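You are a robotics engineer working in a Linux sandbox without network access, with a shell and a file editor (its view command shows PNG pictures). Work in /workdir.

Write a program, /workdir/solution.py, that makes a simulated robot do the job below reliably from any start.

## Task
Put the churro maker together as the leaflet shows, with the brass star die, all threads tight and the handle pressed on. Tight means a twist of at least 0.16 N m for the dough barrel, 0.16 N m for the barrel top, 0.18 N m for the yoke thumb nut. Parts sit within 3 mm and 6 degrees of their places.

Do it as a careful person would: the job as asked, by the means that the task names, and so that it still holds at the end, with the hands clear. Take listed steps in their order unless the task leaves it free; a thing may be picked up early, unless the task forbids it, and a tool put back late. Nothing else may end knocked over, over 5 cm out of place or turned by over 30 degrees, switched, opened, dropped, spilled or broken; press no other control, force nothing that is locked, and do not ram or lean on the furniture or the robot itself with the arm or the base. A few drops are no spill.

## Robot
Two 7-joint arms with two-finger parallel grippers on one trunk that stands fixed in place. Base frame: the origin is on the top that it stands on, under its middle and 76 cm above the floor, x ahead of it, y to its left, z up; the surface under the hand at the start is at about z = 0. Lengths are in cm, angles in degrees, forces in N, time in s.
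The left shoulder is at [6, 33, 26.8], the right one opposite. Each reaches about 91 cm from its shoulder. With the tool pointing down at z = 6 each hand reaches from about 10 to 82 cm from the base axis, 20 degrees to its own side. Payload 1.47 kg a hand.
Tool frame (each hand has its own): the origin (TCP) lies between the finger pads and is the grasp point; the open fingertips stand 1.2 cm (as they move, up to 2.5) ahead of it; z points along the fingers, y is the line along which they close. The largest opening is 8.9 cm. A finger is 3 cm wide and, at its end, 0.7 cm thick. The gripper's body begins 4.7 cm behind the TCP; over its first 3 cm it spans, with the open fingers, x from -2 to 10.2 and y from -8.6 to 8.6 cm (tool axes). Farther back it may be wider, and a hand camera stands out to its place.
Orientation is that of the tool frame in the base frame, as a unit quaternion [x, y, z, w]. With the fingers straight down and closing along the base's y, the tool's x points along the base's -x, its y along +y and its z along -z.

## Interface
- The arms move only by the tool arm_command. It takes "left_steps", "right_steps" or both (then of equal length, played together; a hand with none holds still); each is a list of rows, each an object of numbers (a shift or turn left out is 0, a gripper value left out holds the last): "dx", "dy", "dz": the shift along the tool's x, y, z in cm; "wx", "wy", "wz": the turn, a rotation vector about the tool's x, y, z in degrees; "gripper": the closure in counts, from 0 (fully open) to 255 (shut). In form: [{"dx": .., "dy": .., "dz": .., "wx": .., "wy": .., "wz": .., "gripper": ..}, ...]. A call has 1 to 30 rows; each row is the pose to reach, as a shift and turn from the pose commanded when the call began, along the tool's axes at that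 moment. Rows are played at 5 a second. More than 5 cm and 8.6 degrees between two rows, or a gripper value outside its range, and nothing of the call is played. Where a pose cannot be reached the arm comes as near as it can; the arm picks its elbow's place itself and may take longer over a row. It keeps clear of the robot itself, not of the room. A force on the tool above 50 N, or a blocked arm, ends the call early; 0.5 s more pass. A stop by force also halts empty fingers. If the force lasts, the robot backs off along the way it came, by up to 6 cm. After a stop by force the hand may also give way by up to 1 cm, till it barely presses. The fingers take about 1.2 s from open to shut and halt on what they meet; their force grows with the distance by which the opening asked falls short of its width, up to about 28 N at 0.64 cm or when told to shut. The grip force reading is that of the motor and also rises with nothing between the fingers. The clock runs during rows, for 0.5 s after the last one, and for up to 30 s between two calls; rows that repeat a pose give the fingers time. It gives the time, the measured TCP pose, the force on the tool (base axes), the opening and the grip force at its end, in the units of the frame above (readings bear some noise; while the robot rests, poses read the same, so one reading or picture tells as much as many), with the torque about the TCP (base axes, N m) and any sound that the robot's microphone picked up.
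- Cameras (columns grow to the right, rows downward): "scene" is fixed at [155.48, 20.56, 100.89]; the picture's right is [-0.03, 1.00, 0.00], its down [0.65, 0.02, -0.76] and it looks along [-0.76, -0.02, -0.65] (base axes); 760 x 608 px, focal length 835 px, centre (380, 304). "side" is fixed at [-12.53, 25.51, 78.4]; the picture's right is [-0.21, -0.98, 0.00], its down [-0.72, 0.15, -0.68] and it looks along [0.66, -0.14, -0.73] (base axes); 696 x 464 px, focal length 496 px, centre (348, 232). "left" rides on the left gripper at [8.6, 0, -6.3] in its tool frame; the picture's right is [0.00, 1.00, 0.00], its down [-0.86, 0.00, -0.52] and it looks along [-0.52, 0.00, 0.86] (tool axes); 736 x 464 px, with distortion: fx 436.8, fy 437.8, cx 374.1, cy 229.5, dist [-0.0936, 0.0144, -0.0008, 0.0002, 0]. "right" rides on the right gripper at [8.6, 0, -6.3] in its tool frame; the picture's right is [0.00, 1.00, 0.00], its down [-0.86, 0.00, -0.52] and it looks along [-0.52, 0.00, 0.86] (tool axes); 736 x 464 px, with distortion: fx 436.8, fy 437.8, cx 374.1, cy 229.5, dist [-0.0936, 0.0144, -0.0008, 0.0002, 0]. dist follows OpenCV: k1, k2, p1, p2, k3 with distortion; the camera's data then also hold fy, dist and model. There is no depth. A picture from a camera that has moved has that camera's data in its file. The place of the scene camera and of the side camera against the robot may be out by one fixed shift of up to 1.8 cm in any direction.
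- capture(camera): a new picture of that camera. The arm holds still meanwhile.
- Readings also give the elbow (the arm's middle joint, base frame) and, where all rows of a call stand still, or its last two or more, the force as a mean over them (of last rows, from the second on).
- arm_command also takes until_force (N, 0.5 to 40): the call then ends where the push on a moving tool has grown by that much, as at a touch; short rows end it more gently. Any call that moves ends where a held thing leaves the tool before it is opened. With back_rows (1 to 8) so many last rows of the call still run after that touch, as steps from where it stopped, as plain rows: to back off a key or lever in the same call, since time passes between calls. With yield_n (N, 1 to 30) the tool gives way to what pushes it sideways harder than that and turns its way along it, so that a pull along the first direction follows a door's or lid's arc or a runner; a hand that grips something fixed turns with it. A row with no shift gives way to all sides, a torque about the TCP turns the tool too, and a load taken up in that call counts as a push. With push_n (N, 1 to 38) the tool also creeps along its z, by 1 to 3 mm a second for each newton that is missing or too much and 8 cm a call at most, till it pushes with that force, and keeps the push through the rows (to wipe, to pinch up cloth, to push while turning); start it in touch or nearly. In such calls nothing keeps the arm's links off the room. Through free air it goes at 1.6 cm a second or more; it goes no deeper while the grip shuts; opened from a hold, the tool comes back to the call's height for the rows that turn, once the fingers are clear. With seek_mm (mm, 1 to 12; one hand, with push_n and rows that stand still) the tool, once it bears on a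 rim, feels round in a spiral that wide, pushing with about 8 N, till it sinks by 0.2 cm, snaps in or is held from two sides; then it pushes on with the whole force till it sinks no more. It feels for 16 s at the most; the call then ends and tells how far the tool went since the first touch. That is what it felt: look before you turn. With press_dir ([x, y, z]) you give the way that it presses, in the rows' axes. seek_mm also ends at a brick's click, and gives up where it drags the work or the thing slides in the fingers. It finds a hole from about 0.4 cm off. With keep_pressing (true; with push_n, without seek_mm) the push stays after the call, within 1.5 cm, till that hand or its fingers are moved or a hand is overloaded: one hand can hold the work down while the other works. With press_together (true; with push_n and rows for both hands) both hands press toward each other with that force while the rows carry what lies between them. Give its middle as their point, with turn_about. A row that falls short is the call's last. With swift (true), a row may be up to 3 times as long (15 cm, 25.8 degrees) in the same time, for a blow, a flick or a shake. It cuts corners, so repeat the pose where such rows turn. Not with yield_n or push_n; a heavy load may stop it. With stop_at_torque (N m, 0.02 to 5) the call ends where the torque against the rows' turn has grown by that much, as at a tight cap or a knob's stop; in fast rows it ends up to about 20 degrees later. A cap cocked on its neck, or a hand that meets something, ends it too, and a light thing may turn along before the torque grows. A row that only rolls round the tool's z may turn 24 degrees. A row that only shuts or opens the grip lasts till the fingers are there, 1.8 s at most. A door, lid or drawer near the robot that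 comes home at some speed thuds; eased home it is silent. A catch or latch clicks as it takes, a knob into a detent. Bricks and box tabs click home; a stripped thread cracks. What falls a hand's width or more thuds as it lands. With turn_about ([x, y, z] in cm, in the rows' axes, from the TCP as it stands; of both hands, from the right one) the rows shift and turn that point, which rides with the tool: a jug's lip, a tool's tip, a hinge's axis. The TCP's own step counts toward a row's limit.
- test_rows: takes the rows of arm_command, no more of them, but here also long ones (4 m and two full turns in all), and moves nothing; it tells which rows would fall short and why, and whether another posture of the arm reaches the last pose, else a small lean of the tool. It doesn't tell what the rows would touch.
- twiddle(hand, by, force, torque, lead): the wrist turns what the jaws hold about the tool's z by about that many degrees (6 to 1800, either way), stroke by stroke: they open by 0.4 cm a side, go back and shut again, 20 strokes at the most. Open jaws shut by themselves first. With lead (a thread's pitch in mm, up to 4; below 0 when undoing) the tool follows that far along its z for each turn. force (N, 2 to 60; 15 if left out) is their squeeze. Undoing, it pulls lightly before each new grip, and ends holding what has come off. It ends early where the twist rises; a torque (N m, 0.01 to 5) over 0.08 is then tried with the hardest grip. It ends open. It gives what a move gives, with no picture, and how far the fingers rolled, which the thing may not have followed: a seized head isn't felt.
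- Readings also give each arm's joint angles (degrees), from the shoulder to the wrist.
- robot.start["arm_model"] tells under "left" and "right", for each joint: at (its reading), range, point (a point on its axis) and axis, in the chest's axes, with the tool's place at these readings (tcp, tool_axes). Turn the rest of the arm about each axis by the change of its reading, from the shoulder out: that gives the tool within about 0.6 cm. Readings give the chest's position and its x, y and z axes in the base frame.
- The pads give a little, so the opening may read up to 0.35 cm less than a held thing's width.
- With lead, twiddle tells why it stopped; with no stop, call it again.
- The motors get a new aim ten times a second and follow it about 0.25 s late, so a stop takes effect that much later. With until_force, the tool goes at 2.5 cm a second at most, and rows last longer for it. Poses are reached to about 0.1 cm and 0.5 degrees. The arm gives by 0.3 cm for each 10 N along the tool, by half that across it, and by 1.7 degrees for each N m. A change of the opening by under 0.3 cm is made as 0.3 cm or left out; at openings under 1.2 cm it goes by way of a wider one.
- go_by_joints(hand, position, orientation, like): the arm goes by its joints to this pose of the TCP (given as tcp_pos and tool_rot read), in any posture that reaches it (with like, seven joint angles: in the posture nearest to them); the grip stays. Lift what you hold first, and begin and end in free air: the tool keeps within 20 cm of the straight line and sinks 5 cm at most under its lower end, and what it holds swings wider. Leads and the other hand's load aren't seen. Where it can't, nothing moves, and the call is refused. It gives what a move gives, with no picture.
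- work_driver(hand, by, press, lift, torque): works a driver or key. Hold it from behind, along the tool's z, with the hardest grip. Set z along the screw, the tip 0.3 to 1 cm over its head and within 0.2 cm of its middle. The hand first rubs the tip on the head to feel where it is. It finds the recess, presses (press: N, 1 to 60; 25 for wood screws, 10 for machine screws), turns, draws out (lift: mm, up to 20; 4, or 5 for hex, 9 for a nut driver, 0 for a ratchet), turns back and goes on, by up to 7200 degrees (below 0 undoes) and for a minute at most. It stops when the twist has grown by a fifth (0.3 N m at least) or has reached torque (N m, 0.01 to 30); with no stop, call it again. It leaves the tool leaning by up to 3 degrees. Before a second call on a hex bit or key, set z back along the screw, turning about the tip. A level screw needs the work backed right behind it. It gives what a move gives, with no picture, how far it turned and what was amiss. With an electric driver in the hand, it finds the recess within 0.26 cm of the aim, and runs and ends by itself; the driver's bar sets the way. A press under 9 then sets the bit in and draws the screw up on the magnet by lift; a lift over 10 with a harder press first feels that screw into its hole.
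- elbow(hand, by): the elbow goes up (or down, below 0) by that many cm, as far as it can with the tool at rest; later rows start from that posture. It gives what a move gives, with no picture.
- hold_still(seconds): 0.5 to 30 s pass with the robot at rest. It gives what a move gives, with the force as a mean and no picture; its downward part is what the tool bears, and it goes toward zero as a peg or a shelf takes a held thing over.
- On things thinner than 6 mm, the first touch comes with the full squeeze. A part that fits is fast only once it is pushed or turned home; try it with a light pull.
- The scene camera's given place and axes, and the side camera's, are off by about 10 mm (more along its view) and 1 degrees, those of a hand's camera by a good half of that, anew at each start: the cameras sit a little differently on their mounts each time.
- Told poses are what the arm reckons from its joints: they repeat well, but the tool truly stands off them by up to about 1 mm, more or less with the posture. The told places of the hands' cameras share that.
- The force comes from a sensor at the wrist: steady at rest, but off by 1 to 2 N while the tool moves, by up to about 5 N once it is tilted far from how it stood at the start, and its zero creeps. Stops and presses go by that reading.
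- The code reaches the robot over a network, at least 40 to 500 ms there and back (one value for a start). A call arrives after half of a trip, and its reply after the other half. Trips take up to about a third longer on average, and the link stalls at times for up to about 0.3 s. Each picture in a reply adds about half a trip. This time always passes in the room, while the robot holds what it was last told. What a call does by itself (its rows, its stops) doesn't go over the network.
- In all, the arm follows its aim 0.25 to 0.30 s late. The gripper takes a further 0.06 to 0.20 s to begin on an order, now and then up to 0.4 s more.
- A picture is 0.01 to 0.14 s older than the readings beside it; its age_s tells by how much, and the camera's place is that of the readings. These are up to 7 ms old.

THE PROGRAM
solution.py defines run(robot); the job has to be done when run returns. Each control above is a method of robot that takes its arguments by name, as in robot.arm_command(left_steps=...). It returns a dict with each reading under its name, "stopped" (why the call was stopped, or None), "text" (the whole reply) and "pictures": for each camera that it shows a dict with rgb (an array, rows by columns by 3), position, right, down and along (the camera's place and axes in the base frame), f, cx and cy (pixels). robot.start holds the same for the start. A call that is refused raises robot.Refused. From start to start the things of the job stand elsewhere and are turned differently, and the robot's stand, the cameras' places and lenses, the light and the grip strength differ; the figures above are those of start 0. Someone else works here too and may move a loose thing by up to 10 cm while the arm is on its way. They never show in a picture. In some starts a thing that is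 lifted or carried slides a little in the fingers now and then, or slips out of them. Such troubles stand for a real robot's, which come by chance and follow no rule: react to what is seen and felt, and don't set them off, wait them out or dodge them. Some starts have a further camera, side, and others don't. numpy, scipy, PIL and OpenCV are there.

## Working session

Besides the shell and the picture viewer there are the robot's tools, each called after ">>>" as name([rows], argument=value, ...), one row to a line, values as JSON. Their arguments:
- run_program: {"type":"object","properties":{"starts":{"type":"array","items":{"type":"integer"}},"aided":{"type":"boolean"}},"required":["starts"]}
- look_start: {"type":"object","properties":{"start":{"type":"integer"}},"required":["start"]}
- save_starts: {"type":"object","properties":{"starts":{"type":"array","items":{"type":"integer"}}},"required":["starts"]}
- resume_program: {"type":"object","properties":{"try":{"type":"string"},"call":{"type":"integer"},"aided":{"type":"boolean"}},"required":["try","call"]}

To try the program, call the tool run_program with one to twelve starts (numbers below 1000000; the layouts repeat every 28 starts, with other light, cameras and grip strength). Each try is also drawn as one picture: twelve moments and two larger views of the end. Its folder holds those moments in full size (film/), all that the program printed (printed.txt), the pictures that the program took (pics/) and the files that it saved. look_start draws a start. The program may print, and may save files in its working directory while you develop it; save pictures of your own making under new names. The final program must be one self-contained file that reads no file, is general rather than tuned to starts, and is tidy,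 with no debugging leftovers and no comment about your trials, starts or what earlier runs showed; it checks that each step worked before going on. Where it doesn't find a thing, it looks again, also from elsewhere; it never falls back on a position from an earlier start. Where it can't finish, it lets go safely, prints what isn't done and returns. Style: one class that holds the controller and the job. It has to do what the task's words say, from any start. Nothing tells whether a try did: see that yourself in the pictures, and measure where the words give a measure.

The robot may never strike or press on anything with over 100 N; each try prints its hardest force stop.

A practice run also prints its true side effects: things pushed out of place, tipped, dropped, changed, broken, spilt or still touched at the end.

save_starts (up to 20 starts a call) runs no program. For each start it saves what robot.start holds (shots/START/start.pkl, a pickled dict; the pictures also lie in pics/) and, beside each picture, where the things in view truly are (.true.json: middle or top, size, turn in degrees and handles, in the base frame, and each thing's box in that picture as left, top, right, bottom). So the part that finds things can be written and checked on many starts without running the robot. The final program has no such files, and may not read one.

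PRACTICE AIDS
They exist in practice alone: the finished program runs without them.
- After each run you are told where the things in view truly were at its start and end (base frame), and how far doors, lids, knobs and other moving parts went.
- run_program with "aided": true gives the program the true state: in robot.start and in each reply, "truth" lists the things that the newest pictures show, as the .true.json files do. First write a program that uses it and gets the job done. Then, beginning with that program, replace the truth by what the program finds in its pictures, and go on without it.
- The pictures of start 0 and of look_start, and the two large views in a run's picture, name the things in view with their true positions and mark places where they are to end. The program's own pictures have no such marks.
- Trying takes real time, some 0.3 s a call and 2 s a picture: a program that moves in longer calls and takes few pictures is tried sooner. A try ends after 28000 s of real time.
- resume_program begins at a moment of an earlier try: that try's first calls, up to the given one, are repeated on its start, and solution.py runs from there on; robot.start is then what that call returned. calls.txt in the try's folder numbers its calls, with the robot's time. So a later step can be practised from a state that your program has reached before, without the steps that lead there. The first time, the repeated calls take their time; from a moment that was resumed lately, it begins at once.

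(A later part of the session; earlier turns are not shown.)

```bash
cd /workdir && cat src/h_carry.py
```

```text
    # ------------------------------------------------------------ choosing a grasp

    def grasp_costs(self, thing, pose, usable, rise):
        """What it costs to have each usable grasp on a part in this pose, and to lift it by rise."""
        name = thing.kind.name
        tools = pose @ grasps_of(name)[0]
        lean, slant = 180 - tilt_of(tools), abs(90 - angle_between(tools[..., :3, 1], Z))
        costs = np.where(usable & (lean < 62) & (slant < 28), 0.7 * (lean / 45) ** 2 + lean / 150 + slant / 30, np.inf)
        obstacles = self.obstacles(thing)
        tried = np.isfinite(costs).any(2)
        middle, reach = tools[:, :, 0][tried], np.zeros(tried.shape)
        for stop in (middle @ shift(1.2 * Z), middle @ shift(-7 * Z), shift((rise + 1) * Z) @ middle):
            joints, reached = solve(self.arm, stop)
            gaps = clearance(*body_balls(self.arm, joints, []), obstacles)
            reach[tried] += np.where(reached & (gaps > 0.5), awkwardness(joints) / 4 + ramp(gaps, 3, 0) / 4, np.inf)
        costs += reach[:, :, None]
        for grip, tool, cost in zip(BANDS[name], tools, costs):
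            wide, shut = gripper_balls(grip.width + SPARE), gripper_balls(grip.width)
            body = wide[wide[:, 3] > 1] + [0, 0, 0, 0.5]
            balls = np.vstack([wide[wide[:, 3] <= 1], shut[shut[:, 2] > 1.5], body, body - [0, 0, 5, 0]])
            tried = np.isfinite(cost)
            gaps = clearance(apply(tool[tried], balls[:, :3]), balls[:, 3], obstacles)
            cost[tried] += np.where(gaps < -0.06, np.inf, 0.8 * ramp(gaps, 0.35, -0.05) ** 2)
        return costs

    def free_spots(self, thing, count=3):
        """Clear, flat places for a part that suit the left arm, the handiest first."""
        points = disc(self.stand.pose[:3, 3], 45, 1.5)
        foot = norm(thing.kind.solid.cloud[:, :2]).max() + 1
        boards = [(BOARD, board.pose) for board in self.named("board")]
        supports = [pose[:2, 3] for _, pose in self.solids(thing)]
        usable = Delaunay(supports).find_simplex(points[:, :2]) >= 0    # the table is under all of these
        for _, pose in boards:
            beyond = (abs(apply(inverse(pose), points)[:, :2]) - BOARD.boxes[0, 3:5]).max(1)
            usable = np.where(beyond < -foot - 1, True, usable & (beyond > foot))
            points[beyond < 0, 2] = BOARD_TOP
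        others = [pair for pair in self.solids(thing) if pair[0] is not BOARD]
        room = clearance(points[:, None] + [[0, 0, 1], [0, 0, 8]], foot, others)
        away = norm((points - self.arms["left"].point[0]) * FLAT)
        costs = np.where(usable & (room > 0.5), norm(points - thing.pose[:3, 3]) / 40 - room / 4
                         + 2 * ramp(abs(away - 50), 10, 22) - 0.5 * points[:, 2], np.inf)
        spots = []
        while len(spots) < count and np.isfinite(costs).any():
            spots.append(points[costs.argmin()])
            costs[norm(points - spots[-1]) < 9] = np.inf
        return spots

    def goals_for(self, thing, step):
        """Where a part may be taken, in order of cost: to its seat, or to where it can be gripped anew."""
        yield Record(pose=self.seat(step, (step.rest + step.inside) / 2), cost=0.0, is_seat=True)
        spots, headings = self.free_spots(thing), (0,) if step.is_round else (0, 45, 90, 135)
        for tilt, cost in ((0, 1.5), (90, 5.0))[:1 if tilt_of(thing.pose) < 70 else 2]:
            for spot, a in product(spots, (0, 60, 120, 180, 240, 300) if tilt else headings):
                yield Record(pose=rest_pose(thing.kind.solid, turn(a * Z) @ turn(tilt * Y), spot), cost=cost,
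                             is_seat=False)

    def plan(self, thing, step):
        """The best hand, grasp and goal for a part."""
        grasps, grasp_costs = grasps_of(step.name)
        folds = SPINS if step.is_round else 2    # how many spins look alike
        shape = grasp_costs.shape[:3] + (folds, -1)
        best = Record(cost=np.inf)
        for hand, handicap in zip(HANDS, (0.0, 1.2)):
            if handicap >= best.cost:
                break
            planner = copy(self)
            planner.hand = hand
            taking = handicap + grasp_costs + planner.grasp_costs(thing, thing.pose, np.isfinite(grasp_costs), LIFT)
            for miss in thing.misses:
                taking += 0.7 * (abs(thing.pose @ grasps - miss).max((-1, -2)) < 0.45)
            for goal in self.goals_for(thing, step):
                if taking.min() + goal.cost >= best.cost:
                    break
                usable = (taking.min(3, keepdims=True) + goal.cost < best.cost) & np.isfinite(grasp_costs)
                putting = planner.grasp_costs(thing, goal.pose, usable, step.hover - step.rest if goal.is_seat else LIFT)
                costs = goal.cost + taking.reshape(shape) + putting.reshape(shape).min(3, keepdims=True)
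                if costs.min() < best.cost:
                    *index, fold, spin = np.unravel_index(costs.argmin(), costs.shape)
                    last_fold = putting.reshape(shape)[tuple(index)][:, spin].argmin()
                    best = Record(cost=costs.min(), hand=hand, grip=BANDS[step.name][index[0]], goal=goal,
                                  grasp=grasps.reshape(-1, 4, 4)[costs.argmin()],
                                  spin=turn((last_fold - fold) * 360 / folds * Z))
        if np.isinf(best.cost):
            raise LookupError(f"the {step.name} can't be gripped where it lies")
        return best

    # ------------------------------------------------------------ taking and putting

    def seat(self, step, height):
        return self.stand.pose @ shift([step.x, 0, height])

    def feel_to(self, target, step=0.15, force=4):
        """Moves slowly toward a tool pose till the hand meets something; tells how far short it stays."""
        self.glide(target, step, until_force=force)
        return norm((target - self.tool)[:3, 3])

    def reach_for(self, thing, grasp, grip):
        """Brings the open fingers around a part, after a last look at it."""
        solid, back = thing.kind.solid, standoff(thing.kind.solid, grasp)
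        self.travel(thing.pose @ grasp @ back)
        sureness, pose = best_fit(solid, [(thing.pose, [0.08, 0.08, 0.01, 0.02, 0.02, 1])], [self.look()],
                                  self.solids(thing))
        if sureness < 0.12:
            raise RuntimeError(f"the {thing.kind.name} isn't where it was")
        thing.pose = pose
        self.glide(pose @ grasp @ back @ shift(Z), 0.3, grip.width + SPARE)
        self.way_back = pose @ grasp @ back
        if self.feel_to(pose @ grasp, 0.35) > 0.25:
            thing.misses.append(pose @ grasp)
            raise RuntimeError(f"the fingers met something on the way to the {thing.kind.name}")

    def pick(self, thing, step, plan):
        grip = plan.grip
        self.reach_for(thing, plan.grasp, grip)
        self.set_opening(grip.width - grip.squeeze)
        if abs(self.reading("opening") - grip.width + 0.1) > 0.4:
            thing.misses.append(self.tool)
            raise RuntimeError(f"the fingers didn't get the {step.name}")
        rise = max(step.hover - thing.pose[2, 3], LIFT) if norm((thing.pose - self.seat(step, 0))[:2, 3]) < 1 else LIFT
        self.held = Record(thing=thing, grip=grip, pose=inverse(self.tool) @ thing.pose)
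        self.way_back, thing.fast = None, False
        if self.glide(shift(rise * Z) @ self.tool, 0.5, until_force=15):
            self.release()
            raise RuntimeError(f"the {step.name} is caught on something")
        if grip.squeeze < 0.5 and self.refit_held([self.look()]) < 0.2:
            thing.misses.append(thing.pose @ plan.grasp)
            self.held = None
            raise RuntimeError(f"the fingers didn't get the {step.name}")

    def refit_held(self, views):
        """Measures how the part sits in the fingers, where it may have slid; tells how sure that is."""
        solid, pose = self.held.thing.kind.solid, self.held.pose
        local = [copy(view) for view in views]
        for view in local:
            fingers, tool = view.fingers[0]
            view.told, view.fingers = inverse(tool) @ view.told, [(fingers, np.eye(4))]
        down = -self.tool[2, :3]
        slid = [shift(slide * down) @ turned(pose, swing * Y, 1.5 * Z)
                for slide, swing in ((0, 0), (0.35, 0), (0.7, 0), (0, 8), (0, -8), (0.35, 8), (0.35, -8))]
        guesses = [(pose, [0.1, 0.05, 0.02, 0.2, 0.5, 2])] + [(each, [0.5, 0.05, 0.5, 0.5, 10, 5]) for each in slid]
        sureness, pose = best_fit(solid, guesses, local)
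        if sureness > 0.2:
            self.held.pose = pose
        return sureness

    def release(self):
        held, self.held = self.held, None
        held.thing.pose = self.tool @ held.pose
        self.way_back = self.tool @ standoff(held.thing.kind.solid, inverse(held.pose))
        self.back_off(held.grip.width + SPARE)

    def back_off(self, opening):
        self.set_opening(opening)
        if self.way_back is not None:
            self.glide(self.way_back, 1.0)
        self.way_back = None

    def put_down(self, pose):
        """Sets the held part down in this pose."""
        self.travel(shift(LIFT * Z) @ pose @ inverse(self.held.pose))
        self.refit_held([self.look()])
        target = pose @ inverse(self.held.pose)
        self.glide(shift((LIFT - 0.5) * Z) @ target)
        self.feel_to(shift(-1.2 * Z) @ target, force=3)
        self.release()

    def line_up(self, step, spin):
        """Holds the part over its seat and measures both; gives the seat's pose as seen from there."""
        hover = self.seat(step, step.hover) @ spin @ inverse(self.held.pose)
        self.travel(hover)
        views = [self.look()]
        asides = np.array([apply(turn(a * Z), 6 * X) + 0.7 * Z for a in range(0, 360, 30)])
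        tools = np.array([shift(aside) @ hover for aside in asides])
        mouth = disc(self.seat(step, 0)[:3, 3], 2.5, 0.8) + (step.hover - 1.5) * Z
        costs = 0.1 * self.ease_of(tools, 0.6)[1] - [sees(views[0], mouth - aside).mean() for aside in asides]
        if np.isfinite(costs).any():
            self.travel(tools[costs.argmin()])
            views.append(self.look())
        self.refit_held(views)
        if not self.refit_stand(views):
            self.locate(self.stand)
        seat, mate = self.seat(step, 0), self.named(step.mate)[0]
        if mate is not self.stand:
            pose = refine(mate.kind.solid, mate.pose, views, [0.1, 0.1, 0.01, 0.02, 0.02, 0.5], (6, 4, 3, 2, 2),
                          self.solids(mate))
            seat[:2, 3] = apply(pose, mate.kind.solid.height * Z)[:2]
        return seat @ spin

    def insert(self, step, spin):
        """Lowers the held part onto its mate; where it only bears on the rim, it feels around."""
        for _ in range(2):
            aim = self.line_up(step, spin) @ inverse(self.held.pose)
            self.travel(shift(step.hover * Z) @ aim)
            height = step.hover - 0.2
            for probe in apply(turn(heading(aim[:, 1]) * Z), PROBES):
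                self.glide(shift(probe + height * Z) @ aim)
                for _ in range(3):
                    short = self.feel_to(shift(probe + (step.rest - 0.2) * Z) @ aim)
                    sunk, height = height - (step.rest - 0.2 + short), step.rest - 0.2 + short
                    if height < step.inside:
                        return True
                    if sunk < 0.5 or height > step.hover - 1.3:
                        break
                height += 0.25
                self.glide(shift(probe + height * Z) @ aim)
            self.glide(shift((step.hover - height) * Z) @ self.tool, 0.5, until_force=15)
        return False

    def carry(self, thing, step):
        """Takes a part to its seat, or to where it can be gripped better."""
        plan = self.plan(thing, step)
        if plan.hand != self.hand:
            self.use_hand(plan.hand)
            self.locate(thing)
            plan = self.plan(thing, step)
            self.use_hand(plan.hand)
        self.pick(thing, step, plan)
        if not plan.goal.is_seat:
            return self.put_down(plan.goal.pose @ plan.spin)
        self.sounds.clear()
        if not self.insert(step, plan.spin):
            raise RuntimeError(f"the {step.name} didn't go onto the {step.mate}")
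        if step.name == "handle" and not self.has_snapped():
            self.feel_to(shift(-1.0 * Z) @ self.tool, 0.1, 18)
        thing.fast = self.has_snapped()
        self.release()

    def has_snapped(self):
        return any("snap" in sound or "click" in sound for sound in self.sounds)

    def lay_aside(self):
        """Puts the held part down on a free spot, as upright as the arm can."""
        thing, grasp = self.held.thing, inverse(self.held.pose)
        as_held = self.tool @ self.held.pose
        as_held[:3, 3] = 0
        for rest in (np.eye(4), as_held):
            poses = np.array([rest_pose(thing.kind.solid, turn(a * Z) @ rest, spot)
                              for spot, a in product(self.free_spots(thing, 5), range(0, 360, 20))]).reshape(-1, 4, 4)
            joints, costs = self.ease_of(shift(Z) @ poses @ grasp, 0.6)
            if np.isfinite(costs).any():
                return self.put_down(poses[np.argmin(costs + self.effort(joints))])
        raise RuntimeError(f"there is no room to put the {thing.kind.name} down")

    def recover(self):
        """Leaves the hand empty and clear of the things."""
        with suppress(RuntimeError):
            if self.held:
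                self.lay_aside()
        with suppress(RuntimeError):
            if self.held:
                self.feel_to(shift(-self.tool[2, 3] * Z) @ self.tool, 0.25)
                self.release()
        self.back_off(min(self.reading("opening") + 1 + SPARE, FULL_OPENING))

    # ------------------------------------------------------------ making fast

    def widest_stroke(self, thing, grasp, grip):
        """The spin of a grasp from which the hand can turn a part farthest, and how far that is."""
        joints, reached = solve(self.arm, np.array([thing.pose @ turn(a * Z) @ grasp for a in (0, 90)]))
        if not reached.any():
            return np.eye(4), 0
        sweep = np.tile(joints[reached][0], (15, 1))
        sweep[:, 6] = np.linspace(-157.5, 157.5, 15) * self.arm.axis[0, 2]
        clear = clearance(*body_balls(self.arm, sweep, [gripper_balls(grip.width + SPARE)]), self.obstacles(thing)) > 0.3
        lengths = [np.cumprod(clear[first:]).sum() - 1 for first in range(len(clear))]
        first = forward(self.arm, sweep)[0][np.argmax(lengths)]
        return turn(heading((inverse(thing.pose) @ first)[:, 0]) * Z), max(lengths) // 2 * 45

    def twist(self, angle, pace, pitch=0.0, **options):
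        """Rolls the hand about its axis, pace degrees to the row, following a thread of this pitch."""
        angles = np.linspace(0, angle, int(np.ceil(abs(angle) / pace)) + 1)[1:]
        return self.play([make_row([0, 0, pitch * a / 360, 0, 0, a]) for a in angles], **options)

    def is_tight(self, step, idle):
        """Turns on in small steps till the steady twist is well above what the step asks for."""
        for _ in range(10):
            self.twist(2, 1)
            if self.reading("torque")[2] - idle > step.tight + 0.07:
                return True
        return False

    def screw(self, thing, step):
        """Screws a part down stroke by stroke, slowly at the last, till it is tight."""
        grip = BANDS[step.name][0]
        height = (inverse(self.stand.pose) @ thing.pose)[2, 3]
        tips = max(grip.bottom + 0.4, grip.top - 2) - (height - step.seat)
        grasp = shift((tips + tip_ahead(grip.width)) * Z) @ POINT_DOWN
        thing.pose = levelled(thing.pose)
        spin, stroke = self.widest_stroke(thing, grasp, grip)
        if stroke < 90:
            self.use_hand(self.other_hand)
            raise RuntimeError(f"one hand has no room to turn the {step.name}")
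        self.reach_for(thing, spin @ grasp, grip)
        start, idle = self.tool, self.reading("torque")[2]
        first = self.reading("joint angles")[6]
        thread = THREAD_LENGTH if height > step.rest - 0.12 else height - step.seat - 0.1
        easy = thread / step.pitch * 360 - 135
        for done in range(0, int(THREAD_LENGTH / step.pitch * 360) + 540, stroke):
            self.set_opening(grip.width - grip.squeeze)
            if abs(self.reading("opening") - grip.width + 0.1) > 0.4:
                raise RuntimeError(f"the fingers didn't get the {step.name}")
            angle = 0
            while angle < stroke - 3 and not thing.fast:
                pace = 22.5 if easy - done - angle > 20 else 4.5
                way = min(stroke - angle, 30 * pace, easy - done - angle if pace > 5 else stroke)
                if self.twist(way, pace, step.pitch, stop_at_torque=0.12):
                    easy = 0
                    if abs(self.reading("joint angles")[6] - first) > stroke - 20:
                        break
                    thing.fast = self.is_tight(step, idle)
                angle = max(abs(self.reading("joint angles")[6] - first), angle + 5)
            self.set_opening(grip.width + SPARE)
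            if thing.fast:
                thing.pose[2, 3], self.way_back[:3, :3] = step.seat, self.tool[:3, :3]
                return self.back_off(grip.width + SPARE)
            self.twist(-abs(self.reading("joint angles")[6] - first), 23)
            if norm((self.tool - start)[:3, 3]) > 0.25:
                self.glide(start)
        self.back_off(grip.width + SPARE)
        self.locate(thing)
        if (inverse(self.stand.pose) @ thing.pose)[2, 3] > step.rest - 0.15:
            self.carry(thing, step)

    def press_on(self, thing):
        """Presses the handle home with the shut fingertips."""
        middle = shift(apply(thing.pose, (HANDLE.height + tip_ahead(0)) * Z))
        tools = np.array([middle @ turn((heading(thing.pose[:, 0]) + a) * Z) @ POINT_DOWN for a in (0, 180)])
        target = tools[self.ease_of(shift(2 * Z) @ tools, 0.5)[1].argmin()]
        self.set_opening(0)
        self.travel(shift(2 * Z) @ target)
        self.way_back = self.tool
        self.sounds.clear()
        pressed = self.glide(shift(-1.8 * Z) @ target, 0.1, until_force=38)
        thing.fast = bool(pressed) or self.has_snapped()
        self.back_off(0)

    # ------------------------------------------------------------ the job

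    def sits(self, thing, step, height):
        """Whether a part is over its seat, upright and no higher than this."""
        error = inverse(self.seat(step, height)) @ thing.pose
        aligned = step.is_round or abs(wrap(heading(error[:, 0]), 180)) < 4
        return norm(error[:2, 3]) < 0.25 and -1 < error[2, 3] < 0.2 and tilt_of(error) < 4.5 and aligned

    def do_step(self, step):
        """Works on a part, looking afresh after each action, till it is seen in its place and fast."""
        thing = min((each for each in self.named(step.name) if not each.fitted),
                    key=lambda each: (each.lost, norm((each.pose - self.seat(step, 0))[:3, 3])))
        for _ in range(ATTEMPTS):
            try:
                if not (self.is_on_stand(thing) or thing.lost):
                    with suppress(LookupError):
                        self.use_hand(self.plan(thing, step).hand)
                self.locate(thing)
                loose = not thing.fast and (step.pitch or step.name == "handle")
                if not self.sits(thing, step, step.rest + 0.1 * bool(loose)):
                    self.carry(thing, step)
                elif loose and step.pitch:
                    self.screw(thing, step)
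                elif loose:
                    self.press_on(thing)
                elif self.sits(thing, step, step.seat + 0.05):
                    thing.fitted = True
                    return
                else:
                    raise LookupError(f"the {step.name} is tight but stands too high")
            except RuntimeError as trouble:
                print(f"Trying again: {trouble}.")
                self.recover()
        raise LookupError(f"the {step.name} didn't get into its place")

    def run(self):
        steps = list(STEPS)
        try:
            self.survey()
            while steps:
                self.do_step(steps[0])
                print(f"The {steps.pop(0).name} is in place.")
        except (RuntimeError, LookupError, self.robot.Refused) as trouble:
            print(f"Giving up: {trouble}. Not fitted: {', '.join(step.name for step in steps)}.")
            self.recover()
        with suppress(RuntimeError):
            self.park()


def run(robot):
    ChurroAssembler(robot).run()
```

```bash
cd /workdir && cat dev/u.py dev/rec.py dev/trace.py dev/lg.sh dev/build.sh dev/m.py dev/mock.py dev/dims.py; ls runs runs/* | head -60
```

```text
import os,sys; os.chdir('/workdir'); sys.path.insert(0,'/workdir/dev')
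os.environ.setdefault('OMP_NUM_THREADS','1'); os.environ.setdefault('OPENBLAS_NUM_THREADS','1')
import glob
_src=''.join(open(f).read() for f in sorted(glob.glob('src/[a-z]_*.py')))
if not os.path.exists('dev/sol.py') or open('dev/sol.py').read()!=_src: open('dev/sol.py','w').write(_src)
import sol; from sol import *
import pickle,json,time
from tab import truth; from mont import mont
cv2.setNumThreads(1)
np.set_printoptions(precision=2,suppress=True,linewidth=190)
def start(s): return pickle.load(open(f'shots/{s}/start.pkl','rb'))
def bgr(v): return np.ascontiguousarray(v.image[...,::-1].astype(np.uint8))
def dots(im,uv,c=(0,255,0),r=14):
    for a in uv: cv2.circle(im,(int(a[0]*16),int(a[1]*16)),r,c,-1,cv2.LINE_AA,4)
    return im
def zoom(v,solid,pose,text='',screens=(),W=400,pad=12):
    uv=trace(solid,pose,v,screens).pixels; al=project(v,apply(pose,solid.cloud)).clip(0,v.size)
    c=(al.min(0)+al.max(0))/2; S=W/2/((al.max(0)-al.min(0)).max()/2+pad)
    im=cv2.warpAffine(bgr(v),np.array([[S,0,W/2-S*c[0]],[0,S,W/2-S*c[1]]]),(W,W),flags=cv2.INTER_CUBIC)
    dots(im,(uv-c)*S+W/2); cv2.putText(im,text,(3,16),0,.55,(0,0,0),3); cv2.putText(im,text,(3,16),0,.55,(0,255,255)); return im
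TN={'stand':'churro maker stand','leaflet':'churro maker leaflet','plain die':'plain die','drip saucer':'drip saucer','yoke':'two-armed yoke','thumb nut':'yoke thumb nut','star die':'star die','gasket':'die gasket','barrel':'dough barrel','plunger':'dough plunger','barrel top':'barrel top','handle':'cross handle','board':' board'}
def near_truth(T,name,pose):
    c=apply(pose,KINDS[name].solid.centre); L=[t for t in T if t['name'].endswith(TN[name])]
    if not L: return None,np.full(3,np.nan)
    t=min(L,key=lambda t:norm(c-t['centre'])); return t,c-t['centre']
def records(run):
    L=[]
    for f in sorted(glob.glob(f'runs/{run}/rec*.pkl')): L+=pickle.load(open(f,'rb'))
    return L
def unpack(o): return dict(o,pictures={k:dict(p,rgb=cv2.imdecode(p['rgb'],1)) for k,p in o['pictures'].items()})
def tool_of(o,h):
    T=shift(o[h+'_tcp_pos']); T[:3,:3]=Rotation.from_quat(o[h+'_tool_rot']).as_matrix(); return T
def load(run,mounts=None,only=None):
    mounts={h:np.eye(4) for h in HANDS} if mounts is None else mounts; V=[]; T={}
    for n,(name,k,o) in enumerate(records(run)):
        if isinstance(o,str): continue
        if 'left_tcp_pos' in o: st=o
        for t in o.get('truth') or []: T[(t['name'],tuple(t['centre']))]=t
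        if name=='capture' and (only is None or n in only):
            h=k['camera']; p=unpack(o)['pictures'][h]
            v=make_view(p,mounts[h],[(finger_solid(st[h+'_opening']),tool_of(st,h))]) if h in HANDS else make_view(p)
            v.hand=h; v.n=n; v.truth=o.get('truth'); v.state=st; V.append(v)
    return V,list(T.values()),mounts
def label(im,t): cv2.putText(im,t,(3,22),0,.8,(0,0,0),4); cv2.putText(im,t,(3,22),0,.8,(0,255,0),2); return im
def true_pose(t,name):
    s=KINDS[name].solid
    return shift(np.array(t['centre'])-t['size'][2]/2*Z)@turn(t['yaw']*Z)
def tiles(ims,cols,out='v/a.png'):
    while len(ims)%cols: ims.append(np.zeros_like(ims[0]))
    cv2.imwrite(out,np.vstack([np.hstack(ims[i:i+cols]) for i in range(0,len(ims),cols)]))


# ======================= DEV HARNESS (not part of the program)
import pickle as _pk, sys as _sys, time as _time, traceback as _tb
class Recorder:
    def __init__(s,robot):
        s.robot=robot; s.start=robot.start; s.Refused=robot.Refused; s.log=[('start',{},s.pack(robot.start))]; s.truth={}; s.upd(robot.start); s.t0=_time.time(); s.clock=0; s.part=0; s.size=0; s.n=0
    def upd(s,o):
        T={}
        for t in o.get('truth') or []: T.setdefault(t['name'],[]).append(t)
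        s.truth.update(T)
    def pack(s,o):
        o=dict(o); o['pictures']={k:dict(p,rgb=cv2.imencode('.png',np.ascontiguousarray(p['rgb']))[1]) for k,p in (o.get('pictures') or {}).items()}; return o
    def __getattr__(s,name):
        def call(**k):
            s.n+=1
            try: o=getattr(s.robot,name)(**k)
            except s.Refused as e: s.log.append((name,k,str(e))); print(f'  #{s.n} REFUSED',name,e); raise
            s.log.append((name,k,s.pack(o))); s.upd(o); s.clock=o.get('clock',s.clock)
            if name=='capture':
                s.size+=1; print(f'  #{s.n} capture',k['camera'])
                if s.size>=35: s.save()
            else:
                h=k.get('hand') or ('left' if 'left_steps' in k else 'right'); heard=[l for l in o['text'].split('\n') if 'heard' in l or 'short' in l]
                print(f"  #{s.n} {name[:3]} {h[0]} t{s.clock:.0f} p{o[h+'_tcp_pos']} q{[round(a) for a in o[h+'_joint angles']]} F{o[h+'_contact_force']} Tz{o[h+'_torque'][2]} w{o[h+'_opening']}/{o[h+'_finger_force']}".replace(', ',','),(o['stopped'] or '')[:32],*heard)
            return o
        return call
    def save(s):
        _pk.dump(s.log,open(f'rec{s.part:02d}.pkl','wb')); s.log=[]; s.part+=1; s.size=0
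def recorded(fn):
    def run(robot):
        np.set_printoptions(precision=2,suppress=True,linewidth=190)
        out=_sys.stdout; _sys.stdout=open('log.txt','w',buffering=1); r=Recorder(robot)
        try: fn(r)
        except Exception: _tb.print_exc(file=_sys.stdout)
        finally:
            r.save(); print('END sim',round(r.clock),'real',round(_time.time()-r.t0),'cpu',round(_time.process_time()),'calls',r.n); _sys.stdout.close(); _sys.stdout=out
            print(''.join([l[:130] for l in open('log.txt') if l[0] not in ' @' and 'in place' not in l][-3:]))
    return run
_TN={'stand':'churro maker stand','leaflet':'churro maker leaflet','plain die':'plain die','drip saucer':'drip saucer','yoke':'two-armed yoke','thumb nut':'yoke thumb nut','star die':'star die','gasket':'die gasket','barrel':'dough barrel','plunger':'dough plunger','barrel top':'barrel top','handle':'cross handle','board':' board'}
def _err(c,kind,pose):
    L=[t for n,l in c.robot.truth.items() if n.endswith(_TN[kind.name]) for t in l]; p=apply(pose,kind.solid.centre); s=f'{kind.name} at{p} tilt{tilt_of(pose):.1f}'
    if c.stand and norm((pose-c.stand.pose)[:2,3])<10: s+=f' rel{(inverse(c.stand.pose)@pose)[:3,3]}'
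    if not L: return s
    t=min(L,key=lambda t:norm(p-t['centre'])); return s+f" err{p-t['centre']} ttilt{t['tilt']}"
_S=[]
def _hook():
    C=ChurroAssembler; G=globals()
    def wrapm(name,after):
        f=getattr(C,name)
        def g(c,*a,**k):
            n=len(_S); r=f(c,*a,**k); t=after(c,r,*a)
            print(f'@{c.robot.n} t{c.robot.clock:.0f} {name}:',t,np.array(_S[n:][:12]))
            c.robot.log.append(('state',dict(what=name,n=c.robot.n,hand=c.hand,mounts={h:m.copy() for h,m in c.mounts.items()},held=c.held and(c.held.thing.kind.name,c.held.pose.copy()),fixtures=[([h[0] for h in HOLDERS].index(s) if False else next(i for i,h in enumerate(HOLDERS) if h[0] is s),p) for s,p in c.fixtures[3:]],things=[dict(vars(t),kind=t.kind.name,pose=t.pose.copy()) for t in c.things]),''))
            return r
        setattr(C,name,g)
    def wrapf(name,get):
        f=G[name]
        def g(*a,**k): r=f(*a,**k); _S.append(get(r)); return r
        G[name]=g
    wrapf('best_fit',lambda r:r[0]); wrapf('search',lambda r:r[0][0] if r else -1)
    wrapm('survey',lambda c,r:f'fix{len(c.fixtures)-3} '+''.join(f'\n S {_err(c,t.kind,t.pose)} {"LOST"*bool(t.lost)}' for t in c.things)+f'\n S {np.array(_S[-42:-24])}')
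    wrapm('calibrate_closely',lambda c,r,*v:f'{c.mounts[c.hand][:3,3]} {turn_of(c.mounts[c.hand])} '+_err(c,c.stand.kind,c.stand.pose))
    wrapm('inspect',lambda c,r,t:_err(c,t.kind,t.pose)+' LOST'*(not r))
    wrapm('seek',lambda c,r,t,s:f'{s} '+_err(c,t.kind,t.pose)+' LOST'*bool(t.lost))
    wrapm('plan',lambda c,r,t,s:f'{r.hand} cost{r.cost:.2f} lean{180-tilt_of(r.grasp):.0f}/{180-tilt_of(t.pose@r.grasp):.0f} g{r.grasp[:3,3]} {"seat" if r.goal.is_seat else r.goal.pose[:3,3]}')
    wrapm('reach_for',lambda c,r,t,*a:_err(c,t.kind,t.pose))
    wrapm('refit_held',lambda c,r,v:f'{c.held.pose[:3,3]} ax{np.degrees(c.held.pose[:2,2])} '+_err(c,c.held.thing.kind,c.tool@c.held.pose))
    wrapm('line_up',lambda c,r,s,*a:f'seat{r[:2,3]} off{(r-c.seat(s,0))[:2,3]}')
    wrapm('insert',lambda c,r,s,*a:f'{r} z{(c.tool@c.held.pose)[2,3]:.2f}')
    wrapm('screw',lambda c,r,t,s:t.fast); wrapm('press_on',lambda c,r,t:t.fast); wrapm('put_down',lambda c,r,p:''); wrapm('recover',lambda c,r:''); wrapm('do_step',lambda c,r,s:'')
_hook()
run=recorded(run)
#!/bin/bash
# lg.sh run from to [c]: compact log between call numbers; c = with calls
awk -v a=$2 -v b=$3 -v c=$4 '{ if (match($0,/^ *[#@][0-9]+/)) {n=substr($1,2)+0}; if (n>=a && n<=b && (c || $1!~/^#/) && $0!~/capture|^ S|^  *0\./) print }' /workdir/runs/$1/log.txt | sed -E 's/ +/ /g; s/\[ /[/g; s/ \]/]/g; s/\(left hand\)|\(right hand\)//; s/ q\[[^]]*\]//; s/ \[\]$//; s/([^0-9])0\./\1./g; s/ t[0-9]+ / /; s/stopped in//' | cut -c1-150 | uniq -f1
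#!/bin/bash
# build.sh [extra dev files...] -> solution.py ; always also writes dev/sol.py (pure program, importable)
cd /workdir; cat src/[a-z]_*.py > dev/sol.py; cat dev/sol.py "$@" > solution.py; python3 -c "import ast;ast.parse(open('solution.py').read())"; wc -l solution.py
from mock import *
import traceback
C=pickle.load(open('dev/cal.pkl','rb'))
def things_of(s):
    f=f'dev/th{s}.pkl'
    if not os.path.exists(f):
        V,T,M=load(f'009_start{s}',C[s][0]); S=V[0]; V=[v for v in V if v.hand=='left']
        c=ChurroAssembler(Mock(s%28)); c.robot.capture=lambda camera:dict(pictures=unpack(records(f'009_start{s}')[5][2])['pictures']); c.robot.start['pictures'].pop('side',0)
        def circle(p,a):
            for v in V: v.mount=c.mounts['left']
            return V[:3] if a>25 else V[-3:]
        c.circle=circle; c.scout=lambda p,m:V[3:-3] if m==3 else []
        t0=time.time(); c.survey(); print(s,'survey',round(time.time()-t0),'holders',len(c.fixtures)-3,[round(10*norm(near_truth(T,t.kind.name,t.pose)[1])) for t in c.things])
        pickle.dump(([(t.kind.name,t.pose) for t in c.things],c.fixtures),open(f,'wb'))
    return pickle.load(open(f,'rb'))
L={s:things_of(s) for s in map(int,sys.argv[1:])}
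sol.best_fit=lambda so,g,v,scr=():(.6,g[0][0]); sol.refine=lambda so,p,*a,**k:p; sol.search=lambda *a,**k:[]
class M2(Mock):
    def reply(s,*a):
        o=Mock.reply(s,*a)
        for h in HANDS:
            o[h+'_opening']=max(o[h+'_opening'],s.width); o[h+'_torque']=[0,0,.3*(s.w[h]<s.width)]
        return o
    def arm_command(s,**k):
        o=Mock.arm_command(s,**k)
        if 'stop_at_torque' in k and (k.get('left_steps') or k['right_steps'])[0]['wz']<5: o['stopped']='torque'
        return o
class A(ChurroAssembler):
    def calibrate(c): c.mounts[c.hand]=np.eye(4)
    def calibrate_closely(c,v): pass
    def survey(c): pass
    def has_snapped(c): return c.held.thing.kind.name=='handle'
    def way_to(c,g):
        try: return super().way_to(g)
        except RuntimeError:
            q=np.linspace(c.reading('joint angles'),g,12); P,R=body_balls(c.arm,q,[]); print(c.hand,q[0],g,c.gaps(q),[(i,round(clearance(P[:,i:i+1],R[i],c.obstacles()).min(),1)) for i in range(7)]); raise LookupError('way')
    def do_step(c,st): c.robot.width=BANDS[st.name][0].width; super().do_step(st)
    def pick(c,t,st,r):
        c.robot.width=r.grip.width; out.append(f'{st.name[-6:]}:{r.hand[0]}{r.cost:.1f} {180-tilt_of(r.grasp):.0f}/{180-tilt_of(t.pose@r.grasp):.0f}{"" if r.goal.is_seat else "*"}'); super().pick(t,st,r)
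sol.print=lambda t:'in place' in t or out.append(t[:90])
for s in L:
    out=[]; r=M2(s%28); r.width=0; c=A(r); c.unseen_height=0.; c.mounts['left']=np.eye(4); t0=time.time()
    for n,p in L[s][0]: c.add_thing(n,p)
    c.stand=c.things[0]; c.fixtures=L[s][1]
    for c.hand in HANDS[::-1]: c.park()
    c.run(); print(s,f'sim{r.clock:.0f} cpu{time.time()-t0:.0f}',' | '.join(out[:18]))
from u import *
class Mock:
    class Refused(Exception): pass
    def __init__(s,n):
        s.start=start(n); s.start['truth']=truth(n); s.arms={h:make_arm(s.start['arm_model'][h],np.array([0,0,26.8])) for h in HANDS}
        s.q={h:np.array(s.start[h+'_joint angles']) for h in HANDS}; s.w={h:8.88 for h in HANDS}; s.T={h:forward(s.arms[h],s.q[h][None])[0][0] for h in HANDS}; s.clock=0
    def reply(s,stopped=None,text=''):
        o=dict(stopped=stopped,text=text,clock=s.clock,pictures={})
        for h in HANDS:
            o.update({h+'_tcp_pos':s.T[h][:3,3].round(2).tolist(),h+'_tool_rot':Rotation.from_matrix(s.T[h][:3,:3]).as_quat().tolist(),h+'_joint angles':s.q[h].round(1).tolist(),h+'_opening':round(s.w[h],2),h+'_finger_force':0,h+'_contact_force':[0,0,0],h+'_torque':[0,0,0]})
        return o
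    def go_by_joints(s,hand,position,orientation,like):
        s.clock+=1+(abs(np.array(like)-s.q[hand])).max()/50; s.q[hand]=np.array(like); s.T[hand]=forward(s.arms[hand],s.q[hand][None])[0][0]; return s.reply()
    def hold_still(s,seconds): return s.reply()
    def arm_command(s,left_steps=None,right_steps=None,**k):
        h,rows=('left',left_steps) if left_steps else('right',right_steps); r=rows[-1]; s.clock+=.8+.2*len(rows); assert len(rows)<=30
        s.T[h]=s.T[h]@shift([r.get(a,0) for a in('dx','dy','dz')])@turn(np.array([r.get(a,0) for a in('wx','wy','wz')]))
        q,ok=solve(s.arms[h],s.T[h][None]); s.q[h]=q[0]
        if not ok[0] and abs(q[0,6])<166: print('   mock: rows out of reach',s.T[h][:3,3])
        for r in rows:
            if 'gripper' in r: s.w[h]=8.9*(1-r['gripper']/255)
        return s.reply()
    def capture(s,camera):
        p=dict(s.start['pictures'][camera])
        if camera in HANDS: E=s.T[camera]@CAMERA; p.update(right=E[:3,0],down=E[:3,1],along=E[:3,2],position=E[:3,3])
        return dict(pictures={camera:p},text='')
from u import *
B={'thumb nut':(dict(h=.33,rs=.68,z=1.,R=1.27,H=2.2),lambda h,rs,z,R,H:make_solid([tube(h,rs,0,z,BRASS),tube(h,R,z,H,BRASS)],step=.15)),
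'barrel':(dict(R=2.85,c=2.,ri=2.05,r=2.35,H=11),lambda R,c,ri,r,H:make_solid([tube(2.55,R,0,1.2,STEEL),tube(ri,R,1.2,c,STEEL),tube(ri,r,c,H,STEEL)])),
'plunger':(dict(R=1.95,p=1.6,r=.6,z=13.4,q=.4,H=14.5),lambda R,p,r,z,q,H:make_solid([tube(0,R,0,p,WHITE),tube(0,r,p,z,STEEL),tube(0,q,z,H,STEEL)],step=.25)),
'barrel top':(dict(R=2.75,z=1.6,h=.65,b=1.05,H=2.2),lambda R,z,h,b,H:make_solid([tube(2.4,R,0,1.1,BLUE),tube(h,R,1.1,z,BLUE),tube(h,b,z,H,BLUE)],step=.25)),
'handle':(dict(L=5.5,w=1.1,z=1.7,t=.65,H=2.2),lambda L,w,z,t,H:make_solid(boxes=[box((-L,L),(-w,w),(0,z),ORANGE),box((-L,L),(-t,t),(1,H),ORANGE)])),
'star die':(dict(h=.5,n=.8,z=1.45,R=2.2,z2=2.73,b=1.58,H=3.1),lambda h,n,z,R,z2,b,H:make_solid([tube(h,n,0,z,BRASS),tube(h,R,z,z2,BRASS),tube(h,b,z2,H,BRASS)],step=.25)),
'yoke':(dict(h=1.23,R=2.9,t=1.,ci=2.3,co=2.5,H=1.8,q=.35,L=7.6,w=1.4),lambda h,R,t,ci,co,H,q,L,w:make_solid([tube(h,R,0,t,STEEL),tube(ci,co,t,H,STEEL)]+[tube(0,q,-.03,t+.03,DARK,x) for x in(-6.2,6.2)],[box(x,(-w,w),(0,t),STEEL) for x in((-L,-2.4),(2.4,L))])),
'drip saucer':(dict(R=2.9,f=.25,r=2.72,H=1.5),lambda R,f,r,H:make_solid([tube(0,R,0,f,WHITE),tube(r,R,f,H,WHITE)])),
'gasket':(dict(r=1.65,R=2.2,H=.42),lambda r,R,H:make_solid([tube(r,R,0,H,RED)],step=.25))}
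def fitdims(name,inst,slack=[1,1,.03,.1,.1,10]):
    P,mk=B[name]; P=dict(P)
    def tot(P):
        s=mk(**P); a=b=0
        for p,vs,scr in inst:
            for v in vs:
                e=trace(s,p,v,scr)
                if len(e.points)<8: continue
                m,c=nearest_edges(v,e,2); a+=(e.weight*c*np.exp(-.5*(m/.7)**2)).sum(); b+=e.weight.sum()
        return a/b
    pri=[i[0] for i in inst]
    for step in(.1,.05,.025):
        s=mk(**P); inst=[(refine(s,p,vs,slack,(4,3,2,2),scr,q),vs,scr) for (p,vs,scr),q in zip(inst,pri)]; cur=tot(P)
        for k in P:
            for d in(step,-step):
                while (n:=tot({**P,k:P[k]+d}))>cur+.0005: cur=n; P[k]+=d
    print(name,len(inst),round(cur,2),{k:round(v,3) for k,v in P.items()}); return mk(**P),inst
runs:
003_start0
004_start0
005_start0
006_start11
007_start11
007_start20
008_start13
008_start39
009_start29
009_start31
009_start32
009_start37
009_start40
009_start44
009_start45
009_start49
009_start50
009_start55
010_start30
010_start31
010_start39
010_start48

runs/003_start0:
calls.txt
film.png
printed.txt
solution.py

runs/004_start0:
calls.txt
film.png
pics.pkl
printed.txt
solution.py

runs/005_start0:
calls.txt
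film.png
pics.pkl
printed.txt
solution.py

runs/006_start11:
calls.txt
film.png
pics.pkl
printed.txt
solution.py

runs/007_start11:
calls.txt
film.png
pics.pkl
printed.txt
solution.py

runs/007_start20:
calls.txt
```

```bash
cd /workdir && dev/lg.sh 010_start31 0 9999 | grep -v "^@[0-9]* \(do_step\|recover\|calibrate\)" | tail -42; echo; dev/lg.sh 010_start48 0 260 | head -40
```

```text
@427 plan: left cost.32 lean0/0 g[-.64 .64 2.32] seat
@431 reach_for: gasket at[25.69 -4.64 1.94] tilt.0 err[-.01 .06 .04] ttilt0 [.83]
@434 refit_held: [.91 -.01 2.41] ax[-.09 -.21] gasket at[25.68 -4.62 4.41] tilt.0 err[-.02 -.02 2.51] ttilt0 [.01]
Trying again: the fingers didn't get the gasket.
@435 plan: left cost.32 lean0/0 g[. .9 2.32] seat
@442 inspect: gasket at[25.67 -4.64 1.92] tilt.0 err[-.03 -.04 .02] ttilt0 [-1. .83 .82 .82]
@442 plan: left cost.32 lean0/0 g[.23 .87 2.32] seat
@446 reach_for: gasket at[25.68 -4.65 1.92] tilt.0 err[-.02 -.05 .02] ttilt0 [.82]
@449 refit_held: [.96 .03 2.32] ax[-.12 .34] gasket at[25.67 -4.71 4.47] tilt.2 err[-.03 -.01 2.57] ttilt0 [.01]
Trying again: the fingers didn't get the gasket.
@450 plan: left cost.32 lean0/0 g[-.45 -.78 2.32] seat
@457 inspect: gasket at[25.69 -4.65 1.92] tilt.0 err[-.01 .05 .02] ttilt0 [-1. .85 .85 .83]
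@457 plan: left cost.32 lean0/0 g[-.78 -.45 2.32] seat
@461 reach_for: gasket at[25.69 -4.64 1.92] tilt.0 err[-.01 .06 .02] ttilt0 [.82]
@464 refit_held: [.84 -.03 2.31] ax[.22 .06] gasket at[25.67 -4.62 4.4] tilt.2 err[-.03 -.02 2.5] ttilt0 [.02]
Trying again: the fingers didn't get the gasket.
@465 plan: left cost.32 lean0/0 g[.78 .45 2.32] seat
@472 inspect: gasket at[25.7 -4.65 1.96] tilt.0 err[-. -.05 .06] ttilt0 [-1. .82 .82 .82]
@472 plan: left cost.32 lean0/0 g[-.9 . 2.32] seat
@476 reach_for: gasket at[25.73 -4.61 1.95] tilt.0 err[.03 -.01 .05] ttilt0 [.81]
@479 refit_held: [.89 .01 2.28] ax[.34 .] gasket at[25.75 -4.63 4.47] tilt.1 err[.05 -.03 2.57] ttilt0 [.06]
Trying again: the fingers didn't get the gasket.
@480 plan: left cost.32 lean0/0 g[.9 -. 2.32] seat
@487 inspect: gasket at[25.7 -4.58 1.92] tilt.0 err[. .02 .02] ttilt0 [-1. .83 .83 .83]
@487 plan: left cost.32 lean0/0 g[.9 -. 2.32] seat
@491 reach_for: gasket at[25.69 -4.57 1.92] tilt.0 err[-.01 .03 .02] ttilt0 [.83]
@494 refit_held: [.86 . 2.41] ax[.11 -.] gasket at[25.73 -4.65 4.36] tilt.1 err[.03 -.05 2.46] ttilt0 [.01]
Trying again: the fingers didn't get the gasket.
@495 plan: left cost.32 lean0/0 g[.78 .45 2.32] seat
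@502 inspect: gasket at[25.67 -4.56 1.94] tilt.0 err[-.03 .04 .04] ttilt0 [-1. .82 .81 .82]
@502 plan: left cost.32 lean0/0 g[.78 .45 2.32] seat
@506 reach_for: gasket at[25.67 -4.58 1.93] tilt.0 err[-.03 .02 .03] ttilt0 [.84]
@509 refit_held: [.88 .02 2.32] ax[-.02 -.36] gasket at[25.68 -4.61 4.4] tilt.0 err[-.02 .09 2.5] ttilt0 [.01]
Trying again: the fingers didn't get the gasket.
@510 plan: left cost.33 lean0/0 g[.64 .64 2.32] seat
@517 inspect: gasket at[25.7 -4.66 1.93] tilt.0 err[. .04 .03] ttilt0 [-1. .84 .84 .81]
@517 plan: left cost.33 lean0/0 g[.45 .78 2.32] seat
@521 reach_for: gasket at[25.67 -4.66 1.93] tilt.0 err[-.03 .04 .03] ttilt0 [.81]
@524 refit_held: [-.89 .01 2.32] ax[.17 -.3] gasket at[25.65 -4.62 4.41] tilt.0 err[-.05 -.02 2.51] ttilt0 [.02]
Trying again: the fingers didn't get the gasket.
Giving up: the gasket didn't get into its place. Not fitted: gasket, barrel, plunger, barrel top, handle.
END sim 873 real 1014 cpu 75 calls 527

@38 calibrate_closely: [.34 .18 -.51] [.3 -.59 -.58] stand at[48.96 25.92 4.34] tilt.0 rel[. -. .] err[-.04 -.08 -.06] ttilt0
@44 calibrate_closely: [.36 .16 -.57] [.19 -.68 -.39] stand at[48.97 25.93 4.34] tilt.1 rel[. . .] err[-.03 -.07 -.06] ttilt0
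@44 survey: fix4 
@44 plan: left cost.25 lean0/1 g[-. . 2.61] seat
@51 inspect: drip saucer at[35.87 8.16 1.85] tilt179.8 err[-.03 -.04 .15] ttilt0 [.69 .84 .81 .71 .8 .61]
@51 plan: left cost8.03 lean135/45 g[.56 -. -1.08] [50.84 8.58 2.9]
@55 reach_for: drip saucer at[35.97 8.16 1.85] tilt179.8 err[.07 -.04 .15] ttilt0 [.68]
@60 refit_held: [.35 .01 1.3] ax[38.85 .54] drip saucer at[50.51 7.84 5.38] tilt92.4 err[.01 .04 .08] ttilt90 [.72]
@64 put_down: [.72]
@64 plan: left cost3.58 lean45/45 g[.79 . 2.81] seat
@71 inspect: drip saucer at[50.85 7.72 2.87] tilt87.2 err[-.05 .02 .07] ttilt93 [.61 .76 .79]
@71 plan: left cost3.44 lean45/42 g[.79 . 2.81] seat
@75 reach_for: drip saucer at[50.82 7.67 2.87] tilt87.2 err[-.08 -.03 .07] ttilt93 [.63]
@85 refit_held: [1.49 .01 2.55] ax[-40.44 .14] drip saucer at[46.09 20.58 5.52] tilt.3 rel[-6.01 -.86 4.77] err[.09 -.12 -.78] ttilt109 [.12]
@85 line_up: seat[49.01 25.96] off[. .] [.12 .47]
@145 refit_held: [1.49 .01 2.55] ax[-40.44 .14] drip saucer at[46.12 20.72 5.49] tilt.2 rel[-5.94 -.78 4.74] err[.02 -.08 -.81] ttilt109 [.02]
@145 line_up: seat[49.03 25.96] off[. .] [.02 .51]
@200 insert: False z3.21 [.12 .47 .02 .51]
Trying again: the drip saucer didn't go onto the stand.
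@204 refit_held: [1.49 .01 2.55] ax[-40.44 .14] drip saucer at[35.45 7.94 4.13] tilt.2 err[.05 -.06 -.87] ttilt108 [.05]
@208 put_down: [.05]
@209 recover: [.05]
@209 plan: left cost.24 lean0/0 g[-. . 2.61] seat
@216 inspect: drip saucer at[40.11 7.25 1.83] tilt179.6 err[-.09 -.05 .13] ttilt0 [.73 .87 .84 .73 .81]
@216 plan: left cost8.12 lean150/30 g[.06 .03 -1.17] [50.9 8.61 2.9]
@220 reach_for: drip saucer at[40.19 7.24 1.83] tilt179.6 err[-.01 -.06 .13] ttilt0 [.76]
@225 refit_held: [.5 -. 1.11] ax[28.4 .54] drip saucer at[50.56 7.98 5.5] tilt90.1 err[-.04 .08 .2] ttilt90 [.73]
@229 put_down: [.73]
@229 plan: left cost3.60 lean45/45 g[.69 .4 2.81] seat
@237 inspect: drip saucer at[50.44 7.92 2.92] tilt89.6 err[-.06 .02 .02] ttilt90 [.6 .73 .78]
@237 plan: left cost3.57 lean45/45 g[.69 .4 2.81] seat
@241 reach_for: drip saucer at[50.42 7.88 2.92] tilt89.6 err[-.08 -.02 .02] ttilt90 [.66]
@251 refit_held: [1.44 .03 2.54] ax[-40.58 .07] drip saucer at[46.26 20.59 5.7] tilt.2 rel[-5.96 -.96 4.95] err[.26 -.21 -.7] ttilt109 [.12]
@251 line_up: seat[49.06 25.97] off[. .] [.12 .61]
```

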